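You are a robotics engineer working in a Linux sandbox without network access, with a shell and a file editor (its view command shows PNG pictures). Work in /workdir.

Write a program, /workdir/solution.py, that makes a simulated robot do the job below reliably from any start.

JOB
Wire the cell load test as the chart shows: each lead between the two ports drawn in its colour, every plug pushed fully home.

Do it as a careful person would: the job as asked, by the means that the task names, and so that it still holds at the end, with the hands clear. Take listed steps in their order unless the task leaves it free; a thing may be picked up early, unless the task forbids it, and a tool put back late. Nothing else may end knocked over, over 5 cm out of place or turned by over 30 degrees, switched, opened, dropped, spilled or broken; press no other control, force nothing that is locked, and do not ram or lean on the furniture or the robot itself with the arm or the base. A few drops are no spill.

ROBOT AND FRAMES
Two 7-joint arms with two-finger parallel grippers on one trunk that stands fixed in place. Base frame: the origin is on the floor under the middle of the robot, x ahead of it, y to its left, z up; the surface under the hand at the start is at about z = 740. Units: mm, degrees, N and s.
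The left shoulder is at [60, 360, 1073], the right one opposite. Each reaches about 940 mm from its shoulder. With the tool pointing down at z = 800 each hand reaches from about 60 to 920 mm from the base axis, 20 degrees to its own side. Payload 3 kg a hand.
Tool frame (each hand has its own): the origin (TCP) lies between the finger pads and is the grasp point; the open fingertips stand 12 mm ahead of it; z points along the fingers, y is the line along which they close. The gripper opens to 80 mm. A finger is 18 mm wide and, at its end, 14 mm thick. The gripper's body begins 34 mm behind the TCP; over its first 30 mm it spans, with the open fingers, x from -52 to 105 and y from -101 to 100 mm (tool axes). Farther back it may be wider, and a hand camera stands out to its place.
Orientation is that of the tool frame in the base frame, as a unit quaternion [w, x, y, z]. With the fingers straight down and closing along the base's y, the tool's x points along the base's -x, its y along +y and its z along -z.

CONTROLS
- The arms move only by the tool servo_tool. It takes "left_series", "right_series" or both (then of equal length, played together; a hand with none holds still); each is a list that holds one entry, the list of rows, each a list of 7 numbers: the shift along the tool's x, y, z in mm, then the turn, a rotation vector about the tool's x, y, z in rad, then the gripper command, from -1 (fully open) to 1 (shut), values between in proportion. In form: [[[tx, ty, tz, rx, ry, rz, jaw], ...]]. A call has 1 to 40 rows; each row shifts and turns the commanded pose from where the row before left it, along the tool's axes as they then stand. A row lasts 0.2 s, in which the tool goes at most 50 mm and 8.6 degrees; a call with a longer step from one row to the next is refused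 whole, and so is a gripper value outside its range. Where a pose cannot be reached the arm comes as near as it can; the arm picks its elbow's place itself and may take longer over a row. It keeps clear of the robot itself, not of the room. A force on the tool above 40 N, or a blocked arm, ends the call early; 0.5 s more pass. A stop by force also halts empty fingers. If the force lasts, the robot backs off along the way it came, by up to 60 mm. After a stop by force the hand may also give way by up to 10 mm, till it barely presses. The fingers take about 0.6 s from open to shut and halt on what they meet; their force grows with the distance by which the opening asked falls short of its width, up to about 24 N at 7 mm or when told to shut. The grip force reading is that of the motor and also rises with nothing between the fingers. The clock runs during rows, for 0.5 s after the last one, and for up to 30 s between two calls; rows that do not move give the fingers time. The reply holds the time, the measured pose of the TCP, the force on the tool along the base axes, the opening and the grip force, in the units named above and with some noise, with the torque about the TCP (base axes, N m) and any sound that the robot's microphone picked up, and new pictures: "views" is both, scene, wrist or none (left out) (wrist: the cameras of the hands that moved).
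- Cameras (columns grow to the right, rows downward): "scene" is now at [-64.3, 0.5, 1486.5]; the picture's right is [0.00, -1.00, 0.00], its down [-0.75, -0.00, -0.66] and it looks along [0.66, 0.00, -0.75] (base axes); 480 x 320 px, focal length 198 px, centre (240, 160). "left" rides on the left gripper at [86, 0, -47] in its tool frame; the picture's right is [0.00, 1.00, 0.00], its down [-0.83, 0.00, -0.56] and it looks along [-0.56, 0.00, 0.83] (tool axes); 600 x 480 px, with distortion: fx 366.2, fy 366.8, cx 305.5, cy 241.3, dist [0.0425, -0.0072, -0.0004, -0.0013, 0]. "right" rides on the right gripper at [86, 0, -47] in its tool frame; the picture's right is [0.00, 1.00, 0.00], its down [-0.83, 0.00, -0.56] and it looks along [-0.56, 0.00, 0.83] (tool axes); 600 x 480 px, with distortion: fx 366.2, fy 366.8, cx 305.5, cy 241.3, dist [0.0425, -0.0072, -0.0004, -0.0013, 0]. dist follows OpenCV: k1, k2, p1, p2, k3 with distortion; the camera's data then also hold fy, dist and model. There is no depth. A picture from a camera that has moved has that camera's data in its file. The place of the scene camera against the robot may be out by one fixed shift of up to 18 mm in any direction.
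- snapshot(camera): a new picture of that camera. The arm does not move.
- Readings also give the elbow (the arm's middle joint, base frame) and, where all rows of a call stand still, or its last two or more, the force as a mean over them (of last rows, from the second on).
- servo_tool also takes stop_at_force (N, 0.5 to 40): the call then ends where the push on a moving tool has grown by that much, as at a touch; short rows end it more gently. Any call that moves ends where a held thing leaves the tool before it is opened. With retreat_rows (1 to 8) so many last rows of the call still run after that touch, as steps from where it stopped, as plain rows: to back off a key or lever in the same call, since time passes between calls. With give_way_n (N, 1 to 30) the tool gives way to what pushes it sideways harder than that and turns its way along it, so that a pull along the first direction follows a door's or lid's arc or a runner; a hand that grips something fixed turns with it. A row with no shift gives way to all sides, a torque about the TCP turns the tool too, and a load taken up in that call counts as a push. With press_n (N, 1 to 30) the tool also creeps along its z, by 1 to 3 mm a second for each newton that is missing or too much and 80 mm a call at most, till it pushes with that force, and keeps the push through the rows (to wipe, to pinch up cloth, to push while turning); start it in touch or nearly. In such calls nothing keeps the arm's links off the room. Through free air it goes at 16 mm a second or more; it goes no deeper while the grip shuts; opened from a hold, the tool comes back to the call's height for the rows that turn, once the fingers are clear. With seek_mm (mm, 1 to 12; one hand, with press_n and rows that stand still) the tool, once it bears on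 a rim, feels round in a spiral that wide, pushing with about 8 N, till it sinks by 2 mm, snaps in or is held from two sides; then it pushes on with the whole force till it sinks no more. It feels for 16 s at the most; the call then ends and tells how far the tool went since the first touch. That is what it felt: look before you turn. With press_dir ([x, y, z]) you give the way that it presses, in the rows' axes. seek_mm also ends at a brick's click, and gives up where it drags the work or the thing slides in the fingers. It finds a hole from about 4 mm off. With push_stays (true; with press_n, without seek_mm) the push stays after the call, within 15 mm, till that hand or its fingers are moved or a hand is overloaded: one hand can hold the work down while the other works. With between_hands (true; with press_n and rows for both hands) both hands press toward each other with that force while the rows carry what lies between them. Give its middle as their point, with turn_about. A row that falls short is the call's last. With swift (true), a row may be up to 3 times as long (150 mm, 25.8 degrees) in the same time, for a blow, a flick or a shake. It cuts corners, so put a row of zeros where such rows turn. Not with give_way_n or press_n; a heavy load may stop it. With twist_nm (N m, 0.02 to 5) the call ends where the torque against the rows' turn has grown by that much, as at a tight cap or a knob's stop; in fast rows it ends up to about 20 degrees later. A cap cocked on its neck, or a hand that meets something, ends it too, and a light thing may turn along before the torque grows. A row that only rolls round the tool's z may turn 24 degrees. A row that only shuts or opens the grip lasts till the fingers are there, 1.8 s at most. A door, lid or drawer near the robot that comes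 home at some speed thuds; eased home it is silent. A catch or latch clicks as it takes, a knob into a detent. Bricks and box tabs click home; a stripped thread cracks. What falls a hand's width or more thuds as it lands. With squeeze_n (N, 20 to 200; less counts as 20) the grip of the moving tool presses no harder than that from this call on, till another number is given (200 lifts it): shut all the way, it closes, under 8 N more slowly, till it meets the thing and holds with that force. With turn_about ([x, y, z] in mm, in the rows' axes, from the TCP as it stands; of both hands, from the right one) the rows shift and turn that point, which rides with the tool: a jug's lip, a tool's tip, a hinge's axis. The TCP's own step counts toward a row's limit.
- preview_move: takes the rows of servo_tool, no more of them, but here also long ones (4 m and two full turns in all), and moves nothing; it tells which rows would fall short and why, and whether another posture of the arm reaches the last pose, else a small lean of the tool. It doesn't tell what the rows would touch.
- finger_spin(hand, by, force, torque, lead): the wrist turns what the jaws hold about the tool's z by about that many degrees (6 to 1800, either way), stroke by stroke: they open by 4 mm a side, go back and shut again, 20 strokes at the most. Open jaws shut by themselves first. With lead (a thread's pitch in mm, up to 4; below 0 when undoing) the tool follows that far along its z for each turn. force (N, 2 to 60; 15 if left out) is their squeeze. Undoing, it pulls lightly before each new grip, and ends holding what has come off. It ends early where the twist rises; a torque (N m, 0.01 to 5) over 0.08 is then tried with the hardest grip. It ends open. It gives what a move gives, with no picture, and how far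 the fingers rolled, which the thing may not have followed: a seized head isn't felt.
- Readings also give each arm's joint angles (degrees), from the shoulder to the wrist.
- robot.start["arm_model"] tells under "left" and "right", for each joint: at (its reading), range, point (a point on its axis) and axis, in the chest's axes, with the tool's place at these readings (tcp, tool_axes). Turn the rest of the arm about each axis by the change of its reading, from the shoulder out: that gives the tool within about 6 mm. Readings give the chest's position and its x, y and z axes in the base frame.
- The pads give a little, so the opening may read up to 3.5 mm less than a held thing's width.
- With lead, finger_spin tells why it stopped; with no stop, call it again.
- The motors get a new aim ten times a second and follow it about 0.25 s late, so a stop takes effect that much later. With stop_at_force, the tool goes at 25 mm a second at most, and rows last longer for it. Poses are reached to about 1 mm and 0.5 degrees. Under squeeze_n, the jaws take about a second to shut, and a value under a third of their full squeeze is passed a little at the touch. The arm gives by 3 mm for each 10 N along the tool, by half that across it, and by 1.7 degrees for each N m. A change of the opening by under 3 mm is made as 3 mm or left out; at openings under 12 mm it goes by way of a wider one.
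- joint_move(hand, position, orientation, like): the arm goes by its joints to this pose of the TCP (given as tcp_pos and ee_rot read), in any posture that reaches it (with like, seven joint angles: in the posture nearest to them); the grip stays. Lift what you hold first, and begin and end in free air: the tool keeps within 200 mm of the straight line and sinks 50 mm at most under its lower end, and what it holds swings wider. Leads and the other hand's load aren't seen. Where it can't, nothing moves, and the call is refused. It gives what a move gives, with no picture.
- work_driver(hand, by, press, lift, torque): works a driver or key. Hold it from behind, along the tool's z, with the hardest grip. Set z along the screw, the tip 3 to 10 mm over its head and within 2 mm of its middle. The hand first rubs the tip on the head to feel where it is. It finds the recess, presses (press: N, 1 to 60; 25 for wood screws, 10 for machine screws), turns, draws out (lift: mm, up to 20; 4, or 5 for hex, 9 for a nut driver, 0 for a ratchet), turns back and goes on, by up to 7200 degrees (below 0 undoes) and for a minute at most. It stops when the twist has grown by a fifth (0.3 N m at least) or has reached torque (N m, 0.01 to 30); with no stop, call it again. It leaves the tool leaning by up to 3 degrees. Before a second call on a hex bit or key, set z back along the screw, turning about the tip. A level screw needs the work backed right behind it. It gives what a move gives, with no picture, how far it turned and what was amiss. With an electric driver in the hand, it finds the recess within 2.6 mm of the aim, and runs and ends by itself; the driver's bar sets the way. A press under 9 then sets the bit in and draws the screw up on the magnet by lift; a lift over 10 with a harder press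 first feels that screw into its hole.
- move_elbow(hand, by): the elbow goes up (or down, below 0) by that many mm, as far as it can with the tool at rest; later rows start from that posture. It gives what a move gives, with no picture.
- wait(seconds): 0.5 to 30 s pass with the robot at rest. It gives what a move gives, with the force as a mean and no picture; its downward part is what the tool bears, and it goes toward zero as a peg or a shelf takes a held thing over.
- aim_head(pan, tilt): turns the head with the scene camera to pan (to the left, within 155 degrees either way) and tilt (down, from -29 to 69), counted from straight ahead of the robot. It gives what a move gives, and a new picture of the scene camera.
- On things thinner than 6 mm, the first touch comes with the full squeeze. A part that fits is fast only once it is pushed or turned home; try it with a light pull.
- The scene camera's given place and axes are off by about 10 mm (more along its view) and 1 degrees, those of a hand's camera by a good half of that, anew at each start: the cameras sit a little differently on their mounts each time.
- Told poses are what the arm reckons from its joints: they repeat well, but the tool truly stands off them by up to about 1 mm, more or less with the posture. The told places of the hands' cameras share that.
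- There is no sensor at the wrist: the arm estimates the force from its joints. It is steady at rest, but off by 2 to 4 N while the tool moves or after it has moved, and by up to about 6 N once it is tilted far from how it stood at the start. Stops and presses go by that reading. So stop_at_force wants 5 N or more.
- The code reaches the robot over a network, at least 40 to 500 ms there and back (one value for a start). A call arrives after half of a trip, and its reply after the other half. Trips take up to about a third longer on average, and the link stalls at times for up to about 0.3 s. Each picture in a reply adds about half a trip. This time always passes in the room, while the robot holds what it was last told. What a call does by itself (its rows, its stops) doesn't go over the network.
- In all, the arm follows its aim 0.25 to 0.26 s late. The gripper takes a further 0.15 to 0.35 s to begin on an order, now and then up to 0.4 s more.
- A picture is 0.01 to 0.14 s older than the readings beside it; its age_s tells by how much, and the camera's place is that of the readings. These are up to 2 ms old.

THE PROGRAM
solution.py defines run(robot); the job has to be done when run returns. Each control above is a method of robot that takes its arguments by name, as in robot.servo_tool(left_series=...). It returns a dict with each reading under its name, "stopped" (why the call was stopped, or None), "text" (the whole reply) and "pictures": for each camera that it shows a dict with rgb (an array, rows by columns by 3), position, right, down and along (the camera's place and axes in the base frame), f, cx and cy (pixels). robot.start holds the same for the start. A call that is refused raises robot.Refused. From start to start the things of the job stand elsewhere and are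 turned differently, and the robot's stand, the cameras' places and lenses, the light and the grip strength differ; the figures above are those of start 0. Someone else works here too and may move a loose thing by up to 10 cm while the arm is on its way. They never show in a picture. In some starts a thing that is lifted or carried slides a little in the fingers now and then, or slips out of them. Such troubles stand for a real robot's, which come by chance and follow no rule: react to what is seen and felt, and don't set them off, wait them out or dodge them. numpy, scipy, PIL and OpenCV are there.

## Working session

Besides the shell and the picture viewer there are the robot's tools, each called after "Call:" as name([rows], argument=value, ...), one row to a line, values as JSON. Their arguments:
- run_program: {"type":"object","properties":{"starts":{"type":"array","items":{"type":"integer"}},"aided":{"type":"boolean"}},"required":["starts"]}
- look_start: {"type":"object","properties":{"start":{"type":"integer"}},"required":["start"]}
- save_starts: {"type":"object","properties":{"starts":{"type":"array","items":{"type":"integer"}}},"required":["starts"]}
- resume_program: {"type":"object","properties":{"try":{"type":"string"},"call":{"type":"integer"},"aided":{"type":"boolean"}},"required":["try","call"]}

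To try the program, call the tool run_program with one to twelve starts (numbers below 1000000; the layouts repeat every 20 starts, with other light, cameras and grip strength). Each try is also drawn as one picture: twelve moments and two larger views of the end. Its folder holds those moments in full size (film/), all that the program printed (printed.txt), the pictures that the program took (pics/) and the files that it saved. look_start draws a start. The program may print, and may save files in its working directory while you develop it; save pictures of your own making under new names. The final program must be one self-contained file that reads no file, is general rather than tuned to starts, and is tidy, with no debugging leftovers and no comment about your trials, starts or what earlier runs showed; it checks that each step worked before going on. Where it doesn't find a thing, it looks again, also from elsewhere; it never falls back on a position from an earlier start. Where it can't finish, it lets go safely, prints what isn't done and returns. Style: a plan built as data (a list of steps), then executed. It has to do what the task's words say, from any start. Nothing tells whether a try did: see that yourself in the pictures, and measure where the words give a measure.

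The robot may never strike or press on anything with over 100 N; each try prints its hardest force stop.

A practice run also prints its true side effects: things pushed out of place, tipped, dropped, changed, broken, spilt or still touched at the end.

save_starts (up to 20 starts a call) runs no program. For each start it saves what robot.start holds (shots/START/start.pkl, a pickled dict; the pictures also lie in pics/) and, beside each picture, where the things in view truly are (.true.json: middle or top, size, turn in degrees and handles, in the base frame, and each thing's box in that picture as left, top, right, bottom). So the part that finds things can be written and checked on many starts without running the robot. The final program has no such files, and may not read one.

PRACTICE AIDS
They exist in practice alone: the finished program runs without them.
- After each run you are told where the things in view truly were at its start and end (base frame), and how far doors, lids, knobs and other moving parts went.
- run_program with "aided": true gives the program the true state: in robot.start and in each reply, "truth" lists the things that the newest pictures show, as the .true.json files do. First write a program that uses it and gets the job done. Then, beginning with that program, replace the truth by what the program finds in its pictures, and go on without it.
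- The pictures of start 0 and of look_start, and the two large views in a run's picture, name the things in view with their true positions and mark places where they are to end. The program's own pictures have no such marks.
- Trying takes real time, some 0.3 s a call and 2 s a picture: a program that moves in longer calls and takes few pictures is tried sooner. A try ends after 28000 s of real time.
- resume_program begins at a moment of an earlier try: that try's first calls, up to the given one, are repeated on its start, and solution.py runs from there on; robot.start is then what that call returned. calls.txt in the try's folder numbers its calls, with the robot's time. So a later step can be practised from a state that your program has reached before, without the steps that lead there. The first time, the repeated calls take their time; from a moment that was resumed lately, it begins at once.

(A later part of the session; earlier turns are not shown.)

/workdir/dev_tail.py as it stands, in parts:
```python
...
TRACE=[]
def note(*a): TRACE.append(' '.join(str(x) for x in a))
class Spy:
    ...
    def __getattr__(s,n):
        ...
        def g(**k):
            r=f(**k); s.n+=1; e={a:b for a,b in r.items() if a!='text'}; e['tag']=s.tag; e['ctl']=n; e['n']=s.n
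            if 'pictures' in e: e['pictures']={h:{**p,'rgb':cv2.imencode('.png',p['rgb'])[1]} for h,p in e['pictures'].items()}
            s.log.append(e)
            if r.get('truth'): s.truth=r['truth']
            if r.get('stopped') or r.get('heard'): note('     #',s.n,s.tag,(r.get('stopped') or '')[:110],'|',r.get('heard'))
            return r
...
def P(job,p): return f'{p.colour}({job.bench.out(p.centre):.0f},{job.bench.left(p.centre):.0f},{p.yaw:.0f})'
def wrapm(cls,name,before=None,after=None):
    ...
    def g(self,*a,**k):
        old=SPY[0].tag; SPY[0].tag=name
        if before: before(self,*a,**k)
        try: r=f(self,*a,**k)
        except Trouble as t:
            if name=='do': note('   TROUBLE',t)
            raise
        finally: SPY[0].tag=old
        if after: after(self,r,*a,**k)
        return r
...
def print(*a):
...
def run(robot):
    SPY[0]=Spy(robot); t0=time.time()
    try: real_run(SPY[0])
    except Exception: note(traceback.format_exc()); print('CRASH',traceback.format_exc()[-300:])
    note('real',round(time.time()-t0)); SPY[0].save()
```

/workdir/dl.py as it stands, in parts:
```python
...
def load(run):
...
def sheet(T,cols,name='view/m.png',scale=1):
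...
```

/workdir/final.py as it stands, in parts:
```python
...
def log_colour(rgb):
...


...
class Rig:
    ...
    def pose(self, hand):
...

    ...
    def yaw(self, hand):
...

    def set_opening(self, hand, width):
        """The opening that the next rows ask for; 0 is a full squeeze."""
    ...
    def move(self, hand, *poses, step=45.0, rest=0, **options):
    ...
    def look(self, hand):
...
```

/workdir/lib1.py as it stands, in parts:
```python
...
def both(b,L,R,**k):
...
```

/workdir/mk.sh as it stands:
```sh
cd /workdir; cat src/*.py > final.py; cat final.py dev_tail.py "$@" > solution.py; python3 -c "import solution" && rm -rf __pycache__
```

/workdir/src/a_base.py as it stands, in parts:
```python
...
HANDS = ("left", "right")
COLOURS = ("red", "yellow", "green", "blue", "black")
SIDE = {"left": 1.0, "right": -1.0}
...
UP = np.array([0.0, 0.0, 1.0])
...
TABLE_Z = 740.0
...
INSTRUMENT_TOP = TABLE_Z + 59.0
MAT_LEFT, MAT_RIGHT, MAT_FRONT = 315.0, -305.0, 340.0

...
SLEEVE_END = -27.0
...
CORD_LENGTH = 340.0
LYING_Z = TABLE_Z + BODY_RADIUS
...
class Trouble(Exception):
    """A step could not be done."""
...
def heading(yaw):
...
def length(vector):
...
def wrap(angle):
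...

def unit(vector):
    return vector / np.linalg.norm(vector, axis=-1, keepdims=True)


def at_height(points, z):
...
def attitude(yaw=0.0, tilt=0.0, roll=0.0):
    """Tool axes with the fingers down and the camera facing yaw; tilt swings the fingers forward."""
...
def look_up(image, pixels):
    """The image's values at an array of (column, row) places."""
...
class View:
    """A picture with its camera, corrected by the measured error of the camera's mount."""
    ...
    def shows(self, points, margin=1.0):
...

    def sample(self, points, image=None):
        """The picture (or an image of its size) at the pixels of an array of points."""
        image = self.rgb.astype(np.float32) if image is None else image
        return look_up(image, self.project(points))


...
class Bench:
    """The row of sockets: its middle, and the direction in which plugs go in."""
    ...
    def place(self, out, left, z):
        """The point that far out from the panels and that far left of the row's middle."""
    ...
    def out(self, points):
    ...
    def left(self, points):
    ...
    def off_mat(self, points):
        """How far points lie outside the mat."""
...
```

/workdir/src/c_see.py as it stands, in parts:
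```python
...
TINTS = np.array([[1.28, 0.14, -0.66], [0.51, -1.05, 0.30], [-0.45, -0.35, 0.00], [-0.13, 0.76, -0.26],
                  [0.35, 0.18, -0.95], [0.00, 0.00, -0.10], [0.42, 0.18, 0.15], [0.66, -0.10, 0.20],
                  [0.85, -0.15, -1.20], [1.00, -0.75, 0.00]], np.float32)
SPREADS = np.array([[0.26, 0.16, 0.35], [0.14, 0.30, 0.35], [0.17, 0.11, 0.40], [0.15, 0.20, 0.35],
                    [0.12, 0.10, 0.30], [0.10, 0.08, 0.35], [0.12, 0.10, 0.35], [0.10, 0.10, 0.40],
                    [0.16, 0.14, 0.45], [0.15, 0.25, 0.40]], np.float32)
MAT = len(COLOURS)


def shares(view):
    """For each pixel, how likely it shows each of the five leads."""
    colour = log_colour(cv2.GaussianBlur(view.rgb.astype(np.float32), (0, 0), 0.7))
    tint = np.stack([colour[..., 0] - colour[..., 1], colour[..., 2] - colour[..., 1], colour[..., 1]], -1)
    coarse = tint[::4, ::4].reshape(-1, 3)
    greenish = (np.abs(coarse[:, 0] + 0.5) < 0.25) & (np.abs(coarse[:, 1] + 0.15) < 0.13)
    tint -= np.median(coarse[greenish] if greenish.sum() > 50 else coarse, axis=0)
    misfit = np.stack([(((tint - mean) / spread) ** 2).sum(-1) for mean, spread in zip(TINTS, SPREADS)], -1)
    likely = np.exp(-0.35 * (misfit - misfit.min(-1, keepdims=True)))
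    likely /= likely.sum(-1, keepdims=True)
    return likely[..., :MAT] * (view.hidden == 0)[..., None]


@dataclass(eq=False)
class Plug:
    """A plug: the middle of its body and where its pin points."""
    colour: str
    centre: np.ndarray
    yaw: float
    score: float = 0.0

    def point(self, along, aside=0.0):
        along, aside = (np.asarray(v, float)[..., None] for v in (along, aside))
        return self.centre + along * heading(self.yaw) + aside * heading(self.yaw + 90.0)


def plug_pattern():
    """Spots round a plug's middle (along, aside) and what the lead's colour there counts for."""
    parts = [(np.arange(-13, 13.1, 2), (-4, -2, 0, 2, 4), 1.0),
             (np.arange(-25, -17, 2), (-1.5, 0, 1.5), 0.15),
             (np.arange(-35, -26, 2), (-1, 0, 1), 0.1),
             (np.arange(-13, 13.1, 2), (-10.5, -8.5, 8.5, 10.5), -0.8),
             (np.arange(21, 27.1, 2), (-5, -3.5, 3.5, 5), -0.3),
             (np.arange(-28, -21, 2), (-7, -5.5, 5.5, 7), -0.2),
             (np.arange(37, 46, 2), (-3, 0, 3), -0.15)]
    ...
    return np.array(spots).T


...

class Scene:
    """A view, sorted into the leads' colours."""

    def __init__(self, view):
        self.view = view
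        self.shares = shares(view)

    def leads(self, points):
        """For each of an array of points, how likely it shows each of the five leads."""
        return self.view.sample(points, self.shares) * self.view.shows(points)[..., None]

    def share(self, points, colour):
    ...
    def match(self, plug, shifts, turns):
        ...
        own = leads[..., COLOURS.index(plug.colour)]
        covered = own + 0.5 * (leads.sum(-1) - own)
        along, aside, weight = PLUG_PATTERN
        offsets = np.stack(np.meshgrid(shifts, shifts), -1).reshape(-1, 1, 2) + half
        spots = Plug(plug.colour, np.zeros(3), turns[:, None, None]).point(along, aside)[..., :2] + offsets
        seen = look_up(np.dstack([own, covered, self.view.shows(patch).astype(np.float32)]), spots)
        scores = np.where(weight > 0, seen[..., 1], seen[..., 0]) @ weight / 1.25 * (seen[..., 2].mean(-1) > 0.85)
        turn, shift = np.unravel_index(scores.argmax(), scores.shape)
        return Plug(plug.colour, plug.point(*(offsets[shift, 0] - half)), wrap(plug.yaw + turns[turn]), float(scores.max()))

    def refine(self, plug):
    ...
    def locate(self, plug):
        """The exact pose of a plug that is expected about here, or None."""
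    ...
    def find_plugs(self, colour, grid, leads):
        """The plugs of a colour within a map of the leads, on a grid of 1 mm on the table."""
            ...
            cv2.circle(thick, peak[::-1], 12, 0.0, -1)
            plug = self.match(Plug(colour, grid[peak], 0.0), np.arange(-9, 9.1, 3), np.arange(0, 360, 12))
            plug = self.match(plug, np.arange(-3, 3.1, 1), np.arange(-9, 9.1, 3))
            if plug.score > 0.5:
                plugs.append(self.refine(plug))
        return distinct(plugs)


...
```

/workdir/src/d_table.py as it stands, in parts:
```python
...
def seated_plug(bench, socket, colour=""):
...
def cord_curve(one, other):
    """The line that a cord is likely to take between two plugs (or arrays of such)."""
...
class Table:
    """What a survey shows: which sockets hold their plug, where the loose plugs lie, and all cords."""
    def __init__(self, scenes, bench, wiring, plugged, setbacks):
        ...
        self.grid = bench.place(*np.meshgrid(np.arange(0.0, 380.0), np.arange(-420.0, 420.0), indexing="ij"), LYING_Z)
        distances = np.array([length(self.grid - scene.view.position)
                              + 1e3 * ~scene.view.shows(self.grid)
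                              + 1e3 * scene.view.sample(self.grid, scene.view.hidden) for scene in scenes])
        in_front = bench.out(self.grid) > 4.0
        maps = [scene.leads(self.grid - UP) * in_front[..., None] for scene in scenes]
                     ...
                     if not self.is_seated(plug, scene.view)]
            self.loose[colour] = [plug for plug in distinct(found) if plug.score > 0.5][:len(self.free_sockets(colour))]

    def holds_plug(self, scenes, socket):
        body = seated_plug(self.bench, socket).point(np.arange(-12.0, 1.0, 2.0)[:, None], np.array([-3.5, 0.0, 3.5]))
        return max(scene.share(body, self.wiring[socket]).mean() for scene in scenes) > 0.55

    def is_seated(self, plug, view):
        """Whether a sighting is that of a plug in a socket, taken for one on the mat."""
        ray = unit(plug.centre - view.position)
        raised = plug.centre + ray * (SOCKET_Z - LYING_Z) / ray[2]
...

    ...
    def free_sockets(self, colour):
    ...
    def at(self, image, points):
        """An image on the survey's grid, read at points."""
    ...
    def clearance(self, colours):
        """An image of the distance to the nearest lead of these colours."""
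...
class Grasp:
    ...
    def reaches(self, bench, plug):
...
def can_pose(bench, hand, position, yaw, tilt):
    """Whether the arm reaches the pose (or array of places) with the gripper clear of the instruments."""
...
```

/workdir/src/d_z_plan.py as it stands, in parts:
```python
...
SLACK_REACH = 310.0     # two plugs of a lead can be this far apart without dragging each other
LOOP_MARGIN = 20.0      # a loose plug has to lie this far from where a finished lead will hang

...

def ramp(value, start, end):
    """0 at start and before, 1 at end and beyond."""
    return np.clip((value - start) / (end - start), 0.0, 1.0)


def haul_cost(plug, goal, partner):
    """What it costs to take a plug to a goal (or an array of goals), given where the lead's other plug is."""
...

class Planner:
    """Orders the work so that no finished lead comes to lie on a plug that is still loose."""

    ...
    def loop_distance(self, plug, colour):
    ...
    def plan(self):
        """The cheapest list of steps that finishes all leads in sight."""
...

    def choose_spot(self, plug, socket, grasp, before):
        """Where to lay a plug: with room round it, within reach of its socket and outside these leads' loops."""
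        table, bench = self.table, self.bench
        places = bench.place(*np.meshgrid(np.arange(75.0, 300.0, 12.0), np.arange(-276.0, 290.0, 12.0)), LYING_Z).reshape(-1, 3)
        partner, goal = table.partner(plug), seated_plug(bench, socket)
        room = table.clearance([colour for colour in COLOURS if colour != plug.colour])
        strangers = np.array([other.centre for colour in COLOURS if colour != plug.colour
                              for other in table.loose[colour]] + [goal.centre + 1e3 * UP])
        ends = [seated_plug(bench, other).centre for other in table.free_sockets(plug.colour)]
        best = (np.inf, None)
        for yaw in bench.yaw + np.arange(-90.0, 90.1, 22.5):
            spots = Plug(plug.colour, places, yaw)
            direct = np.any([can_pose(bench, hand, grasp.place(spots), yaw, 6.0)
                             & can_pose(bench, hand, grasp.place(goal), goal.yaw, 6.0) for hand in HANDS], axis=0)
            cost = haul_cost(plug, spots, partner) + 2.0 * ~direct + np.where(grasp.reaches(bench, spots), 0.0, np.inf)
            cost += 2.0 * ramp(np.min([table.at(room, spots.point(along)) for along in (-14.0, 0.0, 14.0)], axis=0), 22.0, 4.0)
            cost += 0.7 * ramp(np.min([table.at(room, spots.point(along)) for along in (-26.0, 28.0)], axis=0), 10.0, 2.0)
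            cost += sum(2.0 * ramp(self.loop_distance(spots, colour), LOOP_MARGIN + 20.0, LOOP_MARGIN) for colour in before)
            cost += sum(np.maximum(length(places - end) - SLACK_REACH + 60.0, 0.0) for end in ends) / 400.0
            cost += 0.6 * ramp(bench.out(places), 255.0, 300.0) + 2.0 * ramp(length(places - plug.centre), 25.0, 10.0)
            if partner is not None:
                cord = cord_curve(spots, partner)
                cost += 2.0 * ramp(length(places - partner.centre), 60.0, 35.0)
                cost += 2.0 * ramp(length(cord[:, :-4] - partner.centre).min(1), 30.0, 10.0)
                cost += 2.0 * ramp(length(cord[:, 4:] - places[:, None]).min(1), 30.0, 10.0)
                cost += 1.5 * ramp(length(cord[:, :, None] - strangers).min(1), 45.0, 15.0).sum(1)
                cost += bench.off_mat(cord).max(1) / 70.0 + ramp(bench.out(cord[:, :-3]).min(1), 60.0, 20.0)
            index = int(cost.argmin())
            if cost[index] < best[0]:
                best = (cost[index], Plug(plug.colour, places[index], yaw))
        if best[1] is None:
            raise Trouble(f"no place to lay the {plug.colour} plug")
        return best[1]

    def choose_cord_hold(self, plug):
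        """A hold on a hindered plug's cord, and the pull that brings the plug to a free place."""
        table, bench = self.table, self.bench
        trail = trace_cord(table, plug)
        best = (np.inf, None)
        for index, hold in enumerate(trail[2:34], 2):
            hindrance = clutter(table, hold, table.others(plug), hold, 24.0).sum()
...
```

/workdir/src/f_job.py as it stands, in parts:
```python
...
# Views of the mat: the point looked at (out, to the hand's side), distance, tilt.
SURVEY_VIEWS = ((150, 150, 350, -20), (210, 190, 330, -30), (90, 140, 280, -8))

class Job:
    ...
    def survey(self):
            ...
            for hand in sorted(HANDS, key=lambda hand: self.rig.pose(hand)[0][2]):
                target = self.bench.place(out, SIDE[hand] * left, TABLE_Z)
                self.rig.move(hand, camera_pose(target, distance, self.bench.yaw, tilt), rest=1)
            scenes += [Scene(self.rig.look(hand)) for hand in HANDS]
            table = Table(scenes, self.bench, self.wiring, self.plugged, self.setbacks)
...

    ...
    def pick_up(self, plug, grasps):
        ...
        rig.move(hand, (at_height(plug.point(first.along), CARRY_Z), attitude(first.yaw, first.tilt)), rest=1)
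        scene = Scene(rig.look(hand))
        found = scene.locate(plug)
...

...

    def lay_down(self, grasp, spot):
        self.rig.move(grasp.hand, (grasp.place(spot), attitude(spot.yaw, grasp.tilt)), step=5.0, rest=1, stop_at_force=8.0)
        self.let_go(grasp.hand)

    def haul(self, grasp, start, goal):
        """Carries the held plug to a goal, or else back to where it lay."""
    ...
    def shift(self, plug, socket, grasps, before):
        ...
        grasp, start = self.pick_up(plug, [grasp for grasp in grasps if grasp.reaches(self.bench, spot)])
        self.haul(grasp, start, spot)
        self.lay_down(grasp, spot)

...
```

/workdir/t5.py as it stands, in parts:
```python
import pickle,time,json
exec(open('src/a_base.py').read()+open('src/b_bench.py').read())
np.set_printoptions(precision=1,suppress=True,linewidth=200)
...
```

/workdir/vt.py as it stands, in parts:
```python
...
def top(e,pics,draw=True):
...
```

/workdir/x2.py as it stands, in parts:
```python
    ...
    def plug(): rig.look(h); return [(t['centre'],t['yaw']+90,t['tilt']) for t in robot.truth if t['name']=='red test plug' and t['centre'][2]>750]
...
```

View /workdir/view/m.png

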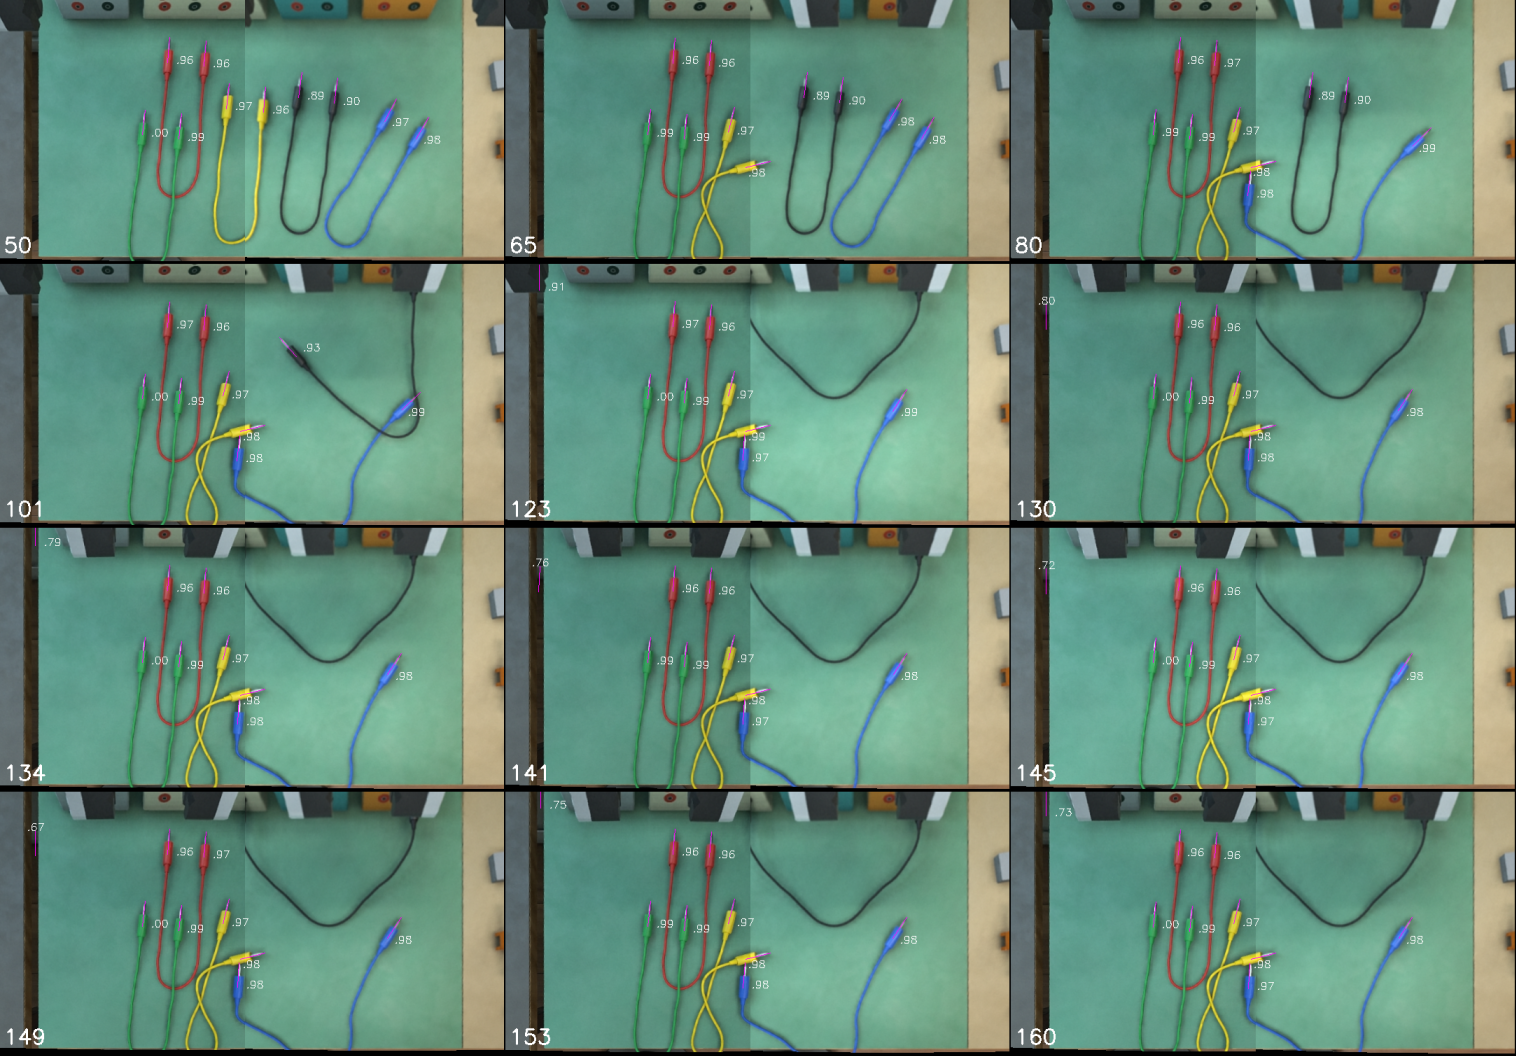

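```bash
cd /workdir && python3 - <<'E'
a=open('src/a_base.py').read()
a=a.replace("MAT_LEFT, MAT_RIGHT, MAT_FRONT = 315.0, -305.0, 340.0","MAT_LEFT, MAT_RIGHT, MAT_FRONT = 293.0, -308.0, 340.0")
open('src/a_base.py','w').write(a)
c=open('src/c_see.py').read()
i=c.index("MAT = len(COLOURS)"); j=c.index("@dataclass(eq=False)")
c=c[:i]+'''MAT = len(COLOURS)


def pixel_kinds():
    """The tints and spreads above and those of pixels at a lead's edge, with each lead's part in them."""
    kinds = [(tint, spread, np.eye(len(TINTS))[index, :MAT]) for index, (tint, spread) in enumerate(zip(TINTS, SPREADS))]
    for (tint, spread, lead), part in product(kinds[:MAT - 1], (0.3, 0.62)):
        red, blue, green = np.log(part * np.exp(tint + [tint[2], tint[2], 0.0]) + 1.0 - part)
        kinds.append(([red - green, blue - green, green - 0.1], SPREADS[MAT] + part * (spread - SPREADS[MAT]),
                      lead * min(1.0, 1.15 * part)))
    return [np.array(column, np.float32) for column in zip(*kinds)]


def shares(view):
    """For each pixel, the part that each of the five leads has in it."""
    colour = log_colour(cv2.GaussianBlur(view.rgb.astype(np.float32), (0, 0), 0.7))
    tint = np.stack([colour[..., 0] - colour[..., 1], colour[..., 2] - colour[..., 1], colour[..., 1]], -1)
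    coarse = tint[::4, ::4].reshape(-1, 3)
    greenish = (np.abs(coarse[:, 0] + 0.5) < 0.25) & (np.abs(coarse[:, 1] + 0.15) < 0.13)
    tint -= np.median(coarse[greenish] if greenish.sum() > 50 else coarse, axis=0)
    tints, spreads, parts = pixel_kinds()
    misfit = tint ** 2 @ (spreads ** -2).T - 2 * tint @ (tints / spreads ** 2).T + ((tints / spreads) ** 2).sum(1)
    likely = np.exp(-0.5 * (misfit - misfit.min(-1, keepdims=True)))
    return likely @ parts * ((view.hidden == 0) / likely.sum(-1))[..., None]


'''+c[j:]
c=c.replace('''    def __init__(self, view):
        self.view = view
        self.shares = shares(view)
''','''    def __init__(self, view, bench):
        self.view, self.bench = view, bench
        self.shares = shares(view)
''').replace('''        return self.view.sample(points, self.shares) * self.view.shows(points)[..., None]
''','''        leads = self.view.sample(points, self.shares) * self.view.shows(points)[..., None]
        dark_edge = (self.bench.left(points) > MAT_LEFT - 3.0) | (self.bench.out(points) > MAT_FRONT - 3.0)
        leads[dark_edge, COLOURS.index("black")] = 0.0
        return leads
''')
open('src/c_see.py','w').write(c)
j=open('src/f_job.py').read()
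j=j.replace("Scene(self.rig.look(hand))","Scene(self.rig.look(hand), self.bench)").replace("Scene(rig.look(hand))","Scene(rig.look(hand), self.bench)")
open('src/f_job.py','w').write(j)
E
cat > t7.py <<'E'
from dl import *
PAL=np.array([[255,0,0],[255,255,0],[0,255,0],[0,80,255],[0,0,0]],np.float32)
def paint(sh): return sh@PAL+(1-sh.sum(-1))[...,None]*200
T=[];E={c:[] for c in COLOURS};FA=[];Wd={c:[] for c in COLOURS}
for s in [10,11,12,15,17,18]:
    L=load(f'007_start{s}'); M=L[-1]['mount']; bench=Bench(*L[-1]['bench']['left'])
    for e in L:
        if not e.get('pictures'): continue
        h=list(e['pictures'])[0]; v=View(e['pictures'][h],M[h])
        if e['tag']=='survey':
            sc=Scene(v,bench)
            O,A=np.meshgrid(np.arange(20,400.),np.arange(420,-420,-1.),indexing='ij'); grid=bench.place(O,A,LYING_Z); le=sc.leads(grid)
            ps=[p for c in COLOURS for p in sc.find_plugs(c,grid,le)]
            for p in ps:
                tr=[(np.array(x['centre'])-8.5*heading(x['yaw']+90),x['yaw']+90) for x in e['truth'] if x['name']==p.colour+' test plug']
                tr.sort(key=lambda x:np.linalg.norm(x[0]-p.centre))
                if tr and np.linalg.norm(tr[0][0]-p.centre)<10: d=p.centre-tr[0][0]; E[p.colour].append([d@heading(p.yaw),d@heading(p.yaw+90),wrap(p.yaw-tr[0][1]),p.score,sc.share(p.point(0,np.arange(-12,12,.25)),p.colour).sum()/4,0])
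                else: FA.append(f'{p.colour}{int(bench.out(p.centre)),int(bench.left(p.centre))} {p.score:.2f}')
            if s in (11,15) and h=='right': T.append(paint(sc.shares)[::-1,::-1])
        if isinstance(e['tag'],tuple):
            x=e['tag'][1]; tr=np.array(x['centre'])-8.5*heading(x['yaw']+90); sc=Scene(v,bench); c=x['name'].split()[0]
            p=sc.locate(Plug(c,tr+[2,-2,0],x['yaw']+95)); d=p.centre-tr
            E[c].append([d@heading(p.yaw),d@heading(p.yaw+90),wrap(p.yaw-x['yaw']-90),p.score,sc.share(p.point(0,np.arange(-12,12,.25)),p.colour).sum()/4,1])
            if s==11 and len(T)<6 and c in('red','yellow'): T.append(paint(sc.shares)[::-1,::-1])
for k in (0,1):
  for c in COLOURS:
    F=np.array(E[c]); F=F[F[:,5]==k][:,:5]; print(k,c,len(F),F.mean(0).round(2).tolist(),F.std(0).round(2).tolist(),F[:,3].min().round(2))
print(FA)
sheet(T[:6],3,scale=.7)
E
python3 t7.py
```

```text
0 red 24 [-0.97, -0.09, -0.59, 0.86, 13.5] [2.2, 1.08, 0.69, 0.06, 1.06] 0.69
0 yellow 24 [-1.76, -0.38, -0.37, 0.86, 14.25] [1.06, 1.17, 0.64, 0.03, 0.7] 0.81
0 green 16 [-1.7, -0.71, -0.73, 0.78, 14.92] [1.19, 1.62, 1.41, 0.05, 0.82] 0.72
0 blue 12 [-1.49, 0.03, -0.09, 0.84, 14.04] [1.04, 0.92, 0.55, 0.02, 0.69] 0.79
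0 black 21 [0.9, -0.35, 6.59, 0.84, 10.56] [1.62, 1.61, 32.53, 0.08, 1.48] 0.58
1 red 12 [0.25, 0.02, 0.03, 0.97, 12.47] [1.11, 0.94, 0.17, 0.0, 0.26] 0.96
1 yellow 12 [0.33, -0.36, 0.46, 0.96, 12.41] [1.1, 0.98, 0.34, 0.01, 0.15] 0.95
1 green 12 [0.09, -0.13, 0.62, 0.84, 13.77] [0.72, 0.98, 0.66, 0.01, 0.64] 0.83
1 blue 12 [0.44, 0.05, 0.01, 0.92, 13.21] [1.15, 0.83, 0.35, 0.01, 0.4] 0.9
1 black 12 [2.53, -0.74, 0.1, 0.89, 10.23] [3.0, 0.65, 1.23, 0.04, 0.76] 0.84
['yellow(259, -46) 0.58', 'green(290, 295) 0.58', 'green(203, 303) 0.57', 'yellow(270, -4) 0.57', 'yellow(271, -47) 0.51', 'blue(118, -191) 0.50', 'yellow(301, 16) 0.61', 'yellow(301, -29) 0.60', 'yellow(239, -30) 0.51', 'yellow(302, 13) 0.61', 'green(192, 70) 0.50', 'blue(153, -296) 0.50', 'yellow(298, -6) 0.57', 'yellow(187, -18) 0.53', 'yellow(236, -12) 0.51', 'green(314, 111) 0.51', 'yellow(301, 36) 0.57', 'yellow(270, -14) 0.51', 'blue(316, -162) 0.51', 'red(307, 0) 0.54', 'yellow(237, -35) 0.56', 'yellow(250, 10) 0.56', 'yellow(247, -35) 0.52', 'yellow(254, -74) 0.59', 'yellow(271, -32) 0.56', 'green(306, 64) 0.55', 'blue(103, -305) 0.54', 'blue(127, -263) 0.50', 'yellow(304, 61) 0.58', 'yellow(195, -13) 0.50', 'yellow(307, 60) 0.59', 'yellow(220, 41) 0.57']
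(675, 1264, 3)
```

View /workdir/view/m.png

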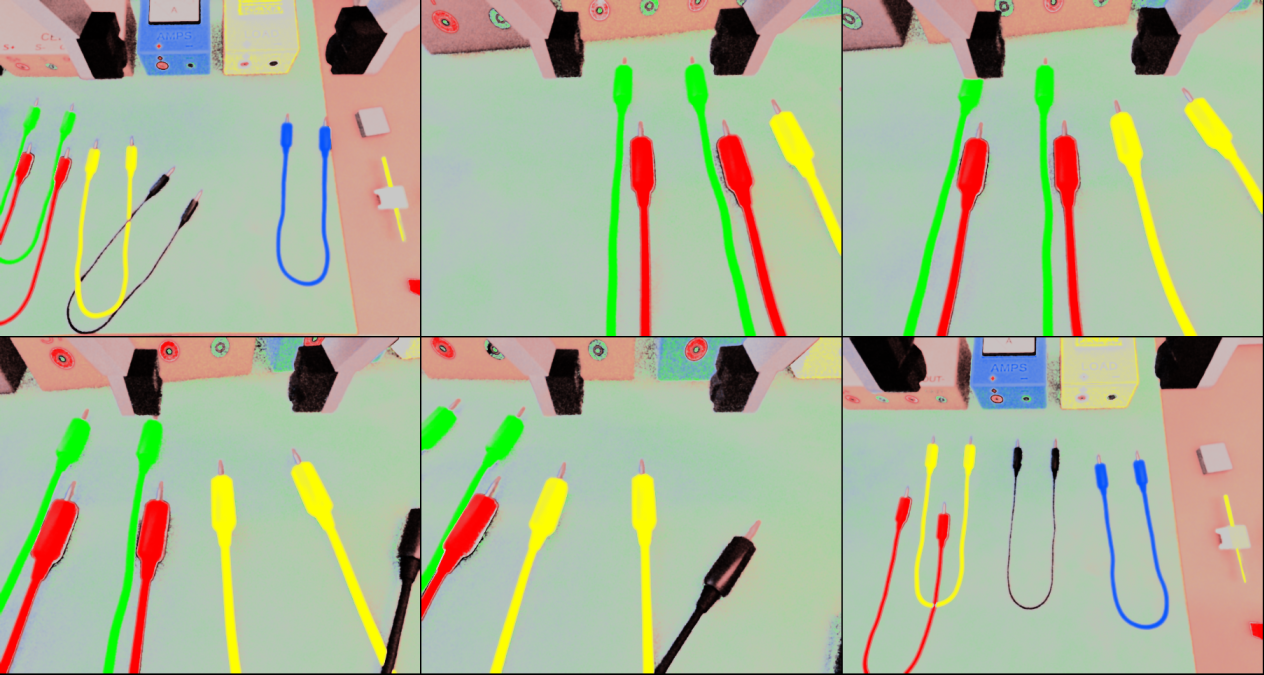

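```bash
cd /workdir && python3 - <<'E'
c=open('src/c_see.py').read()
i=c.index("def pixel_kinds"); j=c.index("@dataclass(eq=False)")
c=c[:i]+'''def shares(view):
    """For each pixel, the part that each of the five leads has in it."""
    colour = log_colour(cv2.GaussianBlur(view.rgb.astype(np.float32), (0, 0), 0.6))
    tint = np.stack([colour[..., 0] - colour[..., 1], colour[..., 2] - colour[..., 1], colour[..., 1]], -1)
    coarse = tint[::4, ::4].reshape(-1, 3)
    greenish = (np.abs(coarse[:, 0] + 0.5) < 0.25) & (np.abs(coarse[:, 1] + 0.15) < 0.13)
    tint -= np.median(coarse[greenish] if greenish.sum() > 50 else coarse, axis=0)
    misfit = tint ** 2 @ (SPREADS ** -2).T - 2 * tint @ (TINTS / SPREADS ** 2).T + ((TINTS / SPREADS) ** 2).sum(1)
    likely = np.exp(-0.35 * (misfit - misfit.min(-1, keepdims=True)))
    parts = likely[..., :MAT] * ((view.hidden == 0) / likely.sum(-1))[..., None]

    # At a lead's blurred edge a pixel is partly mat; unmixing the two keeps bright leads from looking fat.
    def linear(tints):
        return np.exp(np.stack([tints[..., 0] + tints[..., 2], tints[..., 1] + tints[..., 2], tints[..., 2]], -1))

    for index in range(COLOURS.index("black")):
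        mix = linear(tint) @ np.linalg.pinv(np.array([linear(TINTS[index]), np.ones(3)], np.float32))
        parts[..., index] *= ramp(mix[..., 0] / np.maximum(mix.sum(-1), 0.05), 0.2, 0.7)
    return parts.astype(np.float32)


'''+c[j:]
open('src/c_see.py','w').write(c)
p=open('src/d_z_plan.py').read()
r='''def ramp(value, start, end):
    """0 at start and before, 1 at end and beyond."""
    return np.clip((value - start) / (end - start), 0.0, 1.0)


'''
p=p.replace(r,''); open('src/d_z_plan.py','w').write(p)
a=open('src/a_base.py').read()
a=a.replace("def unit(",r+"def unit("); open('src/a_base.py','w').write(a)
E
python3 t7.py
```

```text
0 red 24 [0.41, -0.1, -0.89, 0.92, 12.01] [2.04, 1.06, 1.12, 0.07, 0.85] 0.68
0 yellow 24 [-1.06, -0.32, -0.11, 0.97, 14.3] [0.94, 1.15, 0.55, 0.01, 0.58] 0.93
0 green 16 [-0.67, -0.56, -0.69, 0.98, 14.23] [1.16, 1.66, 1.64, 0.03, 0.8] 0.93
0 blue 12 [-0.57, -0.11, -0.28, 0.98, 13.85] [1.13, 0.92, 0.65, 0.02, 0.77] 0.95
0 black 20 [0.32, -0.04, -0.35, 0.87, 12.27] [1.62, 1.0, 0.9, 0.05, 1.41] 0.76
1 red 12 [0.38, 0.05, -0.08, 0.99, 11.83] [1.14, 0.96, 0.1, 0.0, 0.19] 0.98
1 yellow 12 [0.38, -0.28, 0.27, 0.99, 12.68] [1.17, 0.97, 0.36, 0.0, 0.13] 0.99
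1 green 12 [0.17, -0.02, 0.26, 1.0, 12.97] [0.69, 0.98, 0.48, 0.0, 0.21] 0.99
1 blue 12 [0.46, -0.04, -0.03, 1.0, 12.9] [1.21, 0.83, 0.25, 0.0, 0.21] 1.0
1 black 12 [1.64, -0.55, 0.76, 0.92, 11.39] [2.34, 0.7, 0.64, 0.02, 0.49] 0.89
['yellow(257, -45) 0.59', 'yellow(144, -47) 0.52', 'green(290, 296) 0.60', 'green(201, 303) 0.59', 'yellow(270, -4) 0.54', 'blue(117, -191) 0.55', 'blue(220, -147) 0.52', 'yellow(280, 20) 0.62', 'yellow(301, -29) 0.62', 'yellow(177, -34) 0.56', 'green(119, 115) 0.55', 'green(138, 68) 0.54', 'yellow(304, 11) 0.60', 'yellow(303, -34) 0.55', 'green(241, 80) 0.56', 'green(128, 60) 0.55', 'blue(153, -297) 0.52', 'yellow(300, -5) 0.57', 'yellow(184, -19) 0.55', 'yellow(304, 35) 0.54', 'yellow(239, -33) 0.57', 'yellow(133, -37) 0.53', 'green(281, 277) 0.54', 'yellow(250, 9) 0.54', 'yellow(254, -74) 0.59', 'yellow(140, -41) 0.53', 'yellow(275, -38) 0.53', 'green(305, 64) 0.61', 'green(234, 81) 0.54', 'blue(101, -304) 0.53', 'blue(127, -263) 0.53', 'yellow(311, 20) 0.57', 'yellow(195, -13) 0.53', 'green(307, 279) 0.54', 'green(205, 191) 0.51', 'black(117, -123) 0.55', 'yellow(219, 42) 0.57', 'yellow(307, 60) 0.56']
(675, 1264, 3)
```

View /workdir/view/m.png

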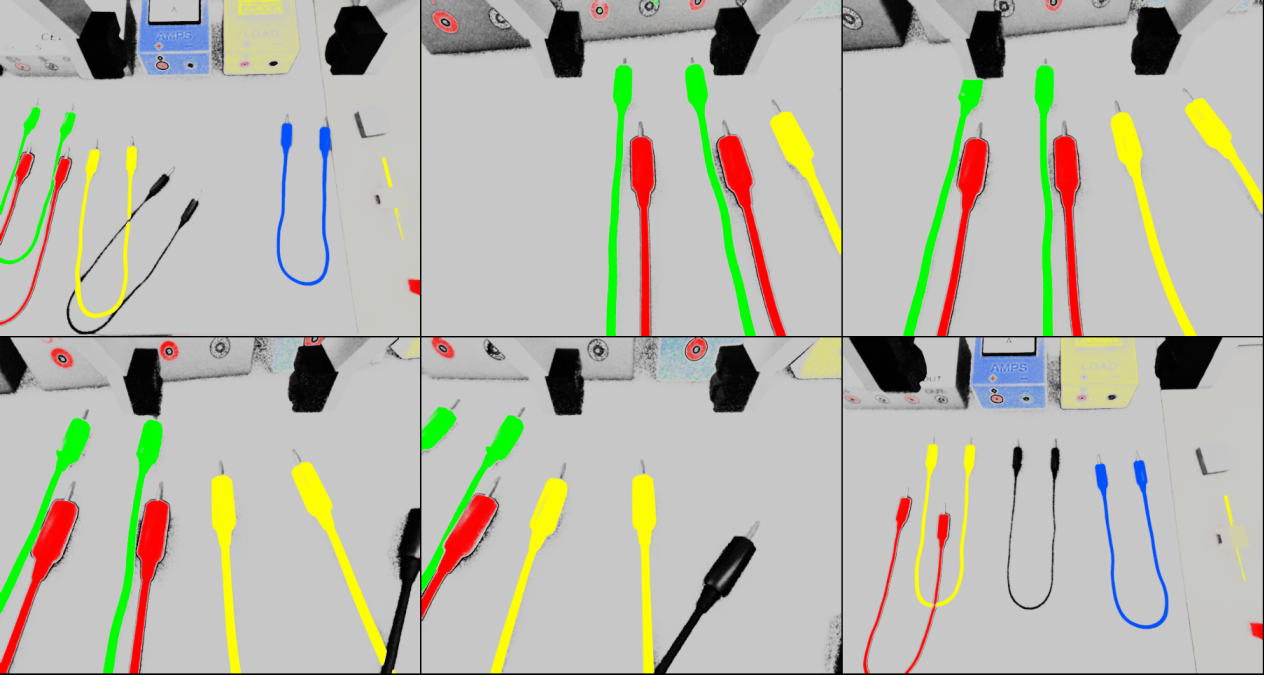

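```bash
cd /workdir && python3 - <<'E'
c=open('src/c_see.py').read()
c=c.replace("[0.85, -0.15, -1.20], [1.00, -0.75, 0.00]]","[0.85, -0.15, -1.20], [1.00, -0.75, 0.00], [0.62, 0.04, -0.50]]").replace("[0.16, 0.14, 0.45], [0.15, 0.25, 0.40]]","[0.16, 0.14, 0.45], [0.15, 0.25, 0.40], [0.17, 0.08, 0.28]]")
i=c.index("def plug_pattern"); j=c.index("class Scene")
c=c[:i]+'''# Patches round a plug's middle (along, aside) and what the lead's colour there counts for.
# The first two are the body's flanks, of which only the poorer counts: a cord cannot fill both.
PLUG_PATCHES = ((np.arange(-13, 13.1, 2), (-4.5, -3.0), 0.6),
                (np.arange(-13, 13.1, 2), (3.0, 4.5), 0.6),
                (np.arange(-13, 13.1, 2), (-1.0, 1.0), 0.2),
                (np.arange(-25, -17, 2), (-1.5, 0.0, 1.5), 0.12),
                (np.arange(-35, -26, 2), (-1.0, 0.0, 1.0), 0.08),
                (np.arange(-13, 13.1, 2), (-10.5, -8.5, 8.5, 10.5), -0.6),
                (np.arange(21, 27.1, 2), (-5.0, -3.5, 3.5, 5.0), -0.25),
                (np.arange(-28, -21, 2), (-7.0, -5.5, 5.5, 7.0), -0.15),
                (np.arange(37, 46, 2), (-3.0, 0.0, 3.0), -0.12))


'''+c[j:]
i=c.index("        covered = own"); j=c.index("        turn, shift = np")
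c=c[:i]+'''        covered = own + 0.5 * (leads.sum(-1) - own)
        offsets = np.stack(np.meshgrid(shifts, shifts), -1).reshape(-1, 1, 2) + half
        turned = Plug(plug.colour, np.zeros(3), turns[:, None, None])
        terms = []
        for along, aside, weight in PLUG_PATCHES:
            spots = turned.point(*(axis.ravel() for axis in np.meshgrid(along, aside)))[..., :2] + offsets
            terms.append(weight * look_up(covered if weight > 0 else np.ascontiguousarray(own), spots).mean(-1))
        scores = np.minimum(terms[0], terms[1]) + sum(terms[2:])
'''+c[j:]
c=c.replace("np.arange(-9, 9.1, 3), np.arange(0, 360, 12))","np.arange(-8, 8.1, 2), np.arange(0, 360, 12))").replace("if plug.score > 0.5:\n                plugs","if plug.score > 0.45:\n                plugs")
open('src/c_see.py','w').write(c)

d=open('src/d_table.py').read()
i=d.index("    def holds_plug"); j=d.index("    def is_seated")
d=d[:i]+'''    def holds_plug(self, scenes, socket):
        """False if the pictures show that the plug has left its socket."""
        body = seated_plug(self.bench, socket).point(np.arange(-13.0, -2.0, 2.0)[:, None], np.array([-3.5, 0.0, 3.5]))
        cover = [scene.share(body, self.wiring[socket]).mean() for scene in scenes if scene.view.in_sight(body).all()]
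        return max(cover, default=1.0) > 0.5

'''+d[j:]
d=d.replace('''        distances = np.array([length(self.grid - scene.view.position)
                              + 1e3 * ~scene.view.shows(self.grid)
                              + 1e3 * scene.view.sample(self.grid, scene.view.hidden) for scene in scenes])
''','''        distances = np.array([length(self.grid - scene.view.position) + 1e3 * ~scene.view.in_sight(self.grid)
                              for scene in scenes])
''').replace("if plug.score > 0.5]","if plug.score > 0.55]")
open('src/d_table.py','w').write(d)
a=open('src/a_base.py').read()
a=a.replace('''    def sample(self''','''    def in_sight(self, points):
        return self.shows(points) & (self.sample(points, self.hidden) == 0)

    def sample(self''')
open('src/a_base.py','w').write(a)

p=open('src/d_z_plan.py').read()
i=p.index("    def choose_spot"); j=p.index("    def choose_cord_hold")
p=p[:i]+'''    def choose_spot(self, plug, socket, grasp, before):
        """Where to lay a plug: with room round it, within reach of its socket and outside these leads' loops."""
        table, bench = self.table, self.bench
        partner, goal = table.partner(plug), seated_plug(bench, socket)
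        if partner is None:
            partner = Plug(plug.colour, plug.point(0.0, 50.0), plug.yaw)
        spots, cords, cost = resting_poses(plug, partner)
        room = table.clearance([colour for colour in COLOURS if colour != plug.colour])
        unfinished = table.clearance([colour for colour in self.unfinished if colour != plug.colour])
        strangers = np.array([other.centre for colour in COLOURS if colour != plug.colour
                              for other in table.loose[colour]] + [goal.centre + 1e3 * UP])
        ends = [seated_plug(bench, other).centre for other in table.free_sockets(plug.colour)]

        cost += length(spots.centre - plug.centre) / 1500.0 + 2.0 * ramp(length(spots.centre - plug.centre), 25.0, 10.0)
        cost += 2.0 * ramp(np.min([table.at(room, spots.point(along)) for along in (-14.0, 0.0, 14.0)], axis=0), 24.0, 4.0)
        cost += 0.7 * ramp(np.min([table.at(room, spots.point(along)) for along in (-26.0, 28.0, 42.0)], axis=0), 12.0, 2.0)
        cost += 2.0 * ramp(length(spots.centre - partner.centre), 55.0, 35.0)
        cost += sum(2.5 * ramp(self.loop_distance(spots, colour), LOOP_MARGIN + 22.0, LOOP_MARGIN) for colour in before)
        cost += sum(np.maximum(length(spots.centre - end) - SLACK_REACH + 60.0, 0.0) for end in ends) / 400.0
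        cost += ramp(bench.out(spots.centre), 250.0, 300.0) + ramp(bench.out(spots.centre), 110.0, 70.0)
        cost += 1.5 * ramp(length(cords[:, :, None] - strangers).min(1), 40.0, 15.0).sum(1)
        cost += 0.15 * ramp(table.at(unfinished, cords), 12.0, 4.0).sum(1)
        cost += bench.off_mat(cords).max(1) / 120.0 + ramp(bench.out(cords[:, 3:]).min(1), 60.0, 20.0)
        cost += ramp(np.abs(bench.left(cords)).max(1), MAT_LEFT, MAT_LEFT + 40.0)
        inside = (np.abs(bench.left(spots.centre)) < MAT_LEFT - 15.0) & (np.abs(bench.out(spots.centre) - 185.0) < 120.0)

        best = (np.inf, None)
        for index in np.flatnonzero(inside)[cost[inside].argsort()]:
            spot = Plug(plug.colour, spots.centre[index], wrap(spots.yaw[index]))
            if cost[index] >= best[0]:
                break
            if grasp.reaches(bench, spot) and grasp.reaches(bench, replace(spot, centre=spot.point(-RUN_UP))):
                direct = any(all(can_pose(bench, hand, grasp.place(pose), pose.yaw, 6.0) for pose in (spot, goal))
                             for hand in HANDS)
                best = min(best, (cost[index] + 2.0 * (not direct), spot), key=lambda entry: entry[0])
        if best[1] is None:
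            raise Trouble(f"no place to lay the {plug.colour} plug")
        return best[1]

'''+p[j:]
p=p.replace('''class Planner:''','''def resting_poses(plug, partner):
    """Poses in which a plug will stay put, with the cord's line and a cost for each.

    The cord is springy; it rests as two straight legs and a bend, curving the way that it does now.
    """
    bend = cord_curve(plug, partner)[10]
    way = np.sign(np.cross(plug.centre - bend, partner.centre - bend)[2]) or 1.0
    swing, leg, radius, angle = (axis.ravel()[:, None] for axis in np.meshgrid(
        np.arange(-72.0, 72.1, 8.0), np.arange(60.0, 211.0, 15.0), (27.0, 38.0), np.arange(60.0, 191.0, 10.0)))
    along = np.linspace(0.0, CORD_LENGTH, 35)
    arc = radius * np.radians(angle)
    yaws = partner.yaw + 180.0 + swing * ramp(along, 0.0, 40.0) + way * angle * np.clip((along - leg) / arc, 0.0, 1.0)
    cords = at_height(partner.point(SLEEVE_END), LYING_Z) + np.cumsum(heading(yaws[:, 1:]) * along[1], axis=1)
    spots = Plug(plug.colour, cords[:, -1] - SLEEVE_END * heading(yaws[:, -1]), yaws[:, -1])
    cost = np.abs(swing) / 150.0 + 2.0 * ramp(CORD_LENGTH - leg - arc, 70.0, 20.0)
    return spots, cords[:, 1::2], cost[:, 0]


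class Planner:''').replace('''LOOP_MARGIN = 20.0 ''','''RUN_UP = 35.0           # a plug is drawn forward this far as it is laid down, to straighten the cord
LOOP_MARGIN = 18.0 ''')
open('src/d_z_plan.py','w').write(p)

j=open('src/f_job.py').read()
j=j.replace("SURVEY_VIEWS = ((150, 150, 350, -20), (210, 190, 330, -30), (90, 140, 280, -8))","SURVEY_VIEWS = ((140, 135, 360, -20), (210, 190, 330, -30), (90, 140, 280, -8))")
j=j.replace('''                target = self.bench.place(out, SIDE[hand] * left, TABLE_Z)
''','''                target = self.bench.place(out, SIDE[hand] * left, TABLE_Z)
                self.rig.set_opening(hand, 80.0)
''')
j=j.replace('''    def lay_down(self, grasp, spot):
        self.rig.move(grasp.hand, (grasp.place(spot), attitude(spot.yaw, grasp.tilt)), step=5.0, rest=1, stop_at_force=8.0)
''','''    def lay_down(self, grasp, spot):
        place, axes = grasp.place(spot), attitude(spot.yaw, grasp.tilt)
        self.rig.move(grasp.hand, (place + 14.0 * UP, axes), (place + 0.5 * UP, axes), step=5.0, rest=1, stop_at_force=8.0)
''').replace('''        self.haul(grasp, start, spot)
        self.lay_down''','''        self.haul(grasp, start, replace(spot, centre=spot.point(-RUN_UP) + 4.0 * UP))
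        self.lay_down''')
open('src/f_job.py','w').write(j)
t=open('dev_tail.py').read()
t=t.replace("if name=='do': note('   TROUBLE',t)","if name=='do':\n                note('   TROUBLE',t)\n                if sum('TROUBLE' in x for x in TRACE)>7: raise RuntimeError('too many troubles')")
t=t.replace("(r.get('stopped') or '')[:110]","(r.get('stopped') or '').split('): ')[-1][:40]").replace("print('CRASH',traceback.format_exc()[-300:])","print('CRASH',traceback.format_exc()[-150:])")
open('dev_tail.py','w').write(t)
E
python3 t7.py | tail -12 | cut -c1-600
cat > t9.py <<'E'
from vt import *
W=('yellow','blue','yellow','blue','red','black','red','green','green','black')
T=[]
for s in [10,11,12,15,17,18]:
    L=load(f'007_start{s}'); M=L[-1]['mount']; bench=Bench(*L[-1]['bench']['left'])
    pics=[e for e in L if e['tag']=='survey' and e.get('pictures')]
    S=[Scene(View(p,M[h]),bench) for e in pics for h,p in e['pictures'].items()]
    tb=Table(S,bench,W,[],[]); P=Planner(tb); pl=P.plan()
    print(s,' '.join(f'{x.action[:2]}-{x.arguments[0].colour[:3]}{x.arguments[1] if len(x.arguments)>1 else ""}' for x in pl),round(sum(x.cost for x in pl),1))
    im=top(dict(bench=(bench.middle,bench.yaw),mount=M,n=s),pics,False)
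    px=lambda p:(int(round(350-bench.left(p))),int(round(bench.out(p)+25)))
    for x in pl[:4]:
      if x.action=='shift':
        sp=P.choose_spot(x.arguments[0],x.arguments[1],x.arguments[2][0],x.arguments[3])
        cv2.line(im,px(sp.point(-16)),px(sp.point(16)),(255,0,255),5); cv2.line(im,px(sp.centre),px(x.arguments[0].centre),(255,255,255),1)
        S_,C_,_=resting_poses(x.arguments[0],tb.partner(x.arguments[0])); k=length(S_.centre-sp.centre).argmin()
        cv2.polylines(im,[np.array([px(q) for q in C_[k]])],False,(255,0,255),1)
    T.append(im)
sheet(T,3,scale=.7)
E
python3 t9.py
```

```text
0 red 24 [-0.03, -0.23, -1.12, 0.9, 11.57] [1.08, 1.06, 1.31, 0.03, 0.82] 0.82
0 yellow 24 [-0.94, -0.32, -0.11, 0.96, 14.29] [1.16, 1.15, 0.55, 0.02, 0.57] 0.93
0 green 16 [-0.81, -0.53, -0.69, 0.97, 14.25] [1.13, 1.63, 1.64, 0.03, 0.82] 0.92
0 blue 12 [-0.57, -0.11, -0.28, 0.98, 13.85] [1.13, 0.92, 0.65, 0.02, 0.77] 0.94
0 black 21 [0.3, -0.09, 7.46, 0.79, 11.63] [1.84, 1.57, 34.17, 0.1, 1.4] 0.56
1 red 12 [0.34, -0.0, -0.06, 0.97, 11.6] [1.14, 0.97, 0.12, 0.01, 0.19] 0.95
1 yellow 12 [0.38, -0.28, 0.27, 0.99, 12.68] [1.17, 0.97, 0.36, 0.0, 0.13] 0.98
1 green 12 [0.17, -0.02, 0.26, 0.99, 12.97] [0.69, 0.98, 0.49, 0.0, 0.21] 0.99
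1 blue 12 [0.46, -0.04, -0.03, 1.0, 12.9] [1.21, 0.83, 0.25, 0.0, 0.21] 1.0
1 black 12 [2.15, -0.57, 0.84, 0.85, 11.0] [2.56, 0.68, 0.92, 0.04, 0.59] 0.79
['yellow(258, -46) 0.51', 'green(293, 297) 0.51', 'red(291, -384) 0.49', 'yellow(298, -32) 0.53', 'yellow(303, 13) 0.50', 'green(241, 80) 0.47', 'yellow(303, -5) 0.48', 'yellow(235, -34) 0.48', 'yellow(255, -75) 0.50', 'yellow(314, 20) 0.47', 'green(302, 281) 0.47', 'red(290, -379) 0.47', 'yellow(308, 61) 0.46']
(675, 1264, 3)
10 sh-red4 sh-gre8 pl-yel0 pl-yel2 pl-red6 pl-red4 pl-blu3 pl-blu1 pl-bla5 pl-bla9 pl-gre8 pl-gre7 4.7
11 sh-bla9 pl-gre8 pl-gre7 pl-yel0 pl-yel2 pl-red6 pl-red4 pl-blu3 pl-blu1 pl-bla5 pl-bla9 4.1
12 sh-red4 sh-gre7 pl-yel0 pl-yel2 sh-gre8 pl-blu3 pl-blu1 pl-bla9 pl-bla5 pl-red6 pl-red4 pl-gre8 pl-gre7 5.4
15 pl-blu3 sh-blu1 pl-blu1 sh-gre8 pl-yel0 pl-yel2 pl-red6 pl-red4 pl-bla5 pl-bla9 pl-gre8 pl-gre7 3.5
17 sh-red4 sh-gre7 pl-yel0 pl-yel2 pl-red6 pl-red4 sh-gre8 pl-blu3 sh-blu1 pl-blu1 pl-bla9 pl-bla5 pl-gre8 pl-gre7 5.3
18 sh-red4 sh-gre8 sh-gre7 pl-yel0 pl-yel2 sh-blu3 pl-bla9 pl-bla5 pl-red6 pl-red4 pl-gre8 pl-gre7 pl-blu3 pl-blu1 5.8
(528, 1516, 3)
```

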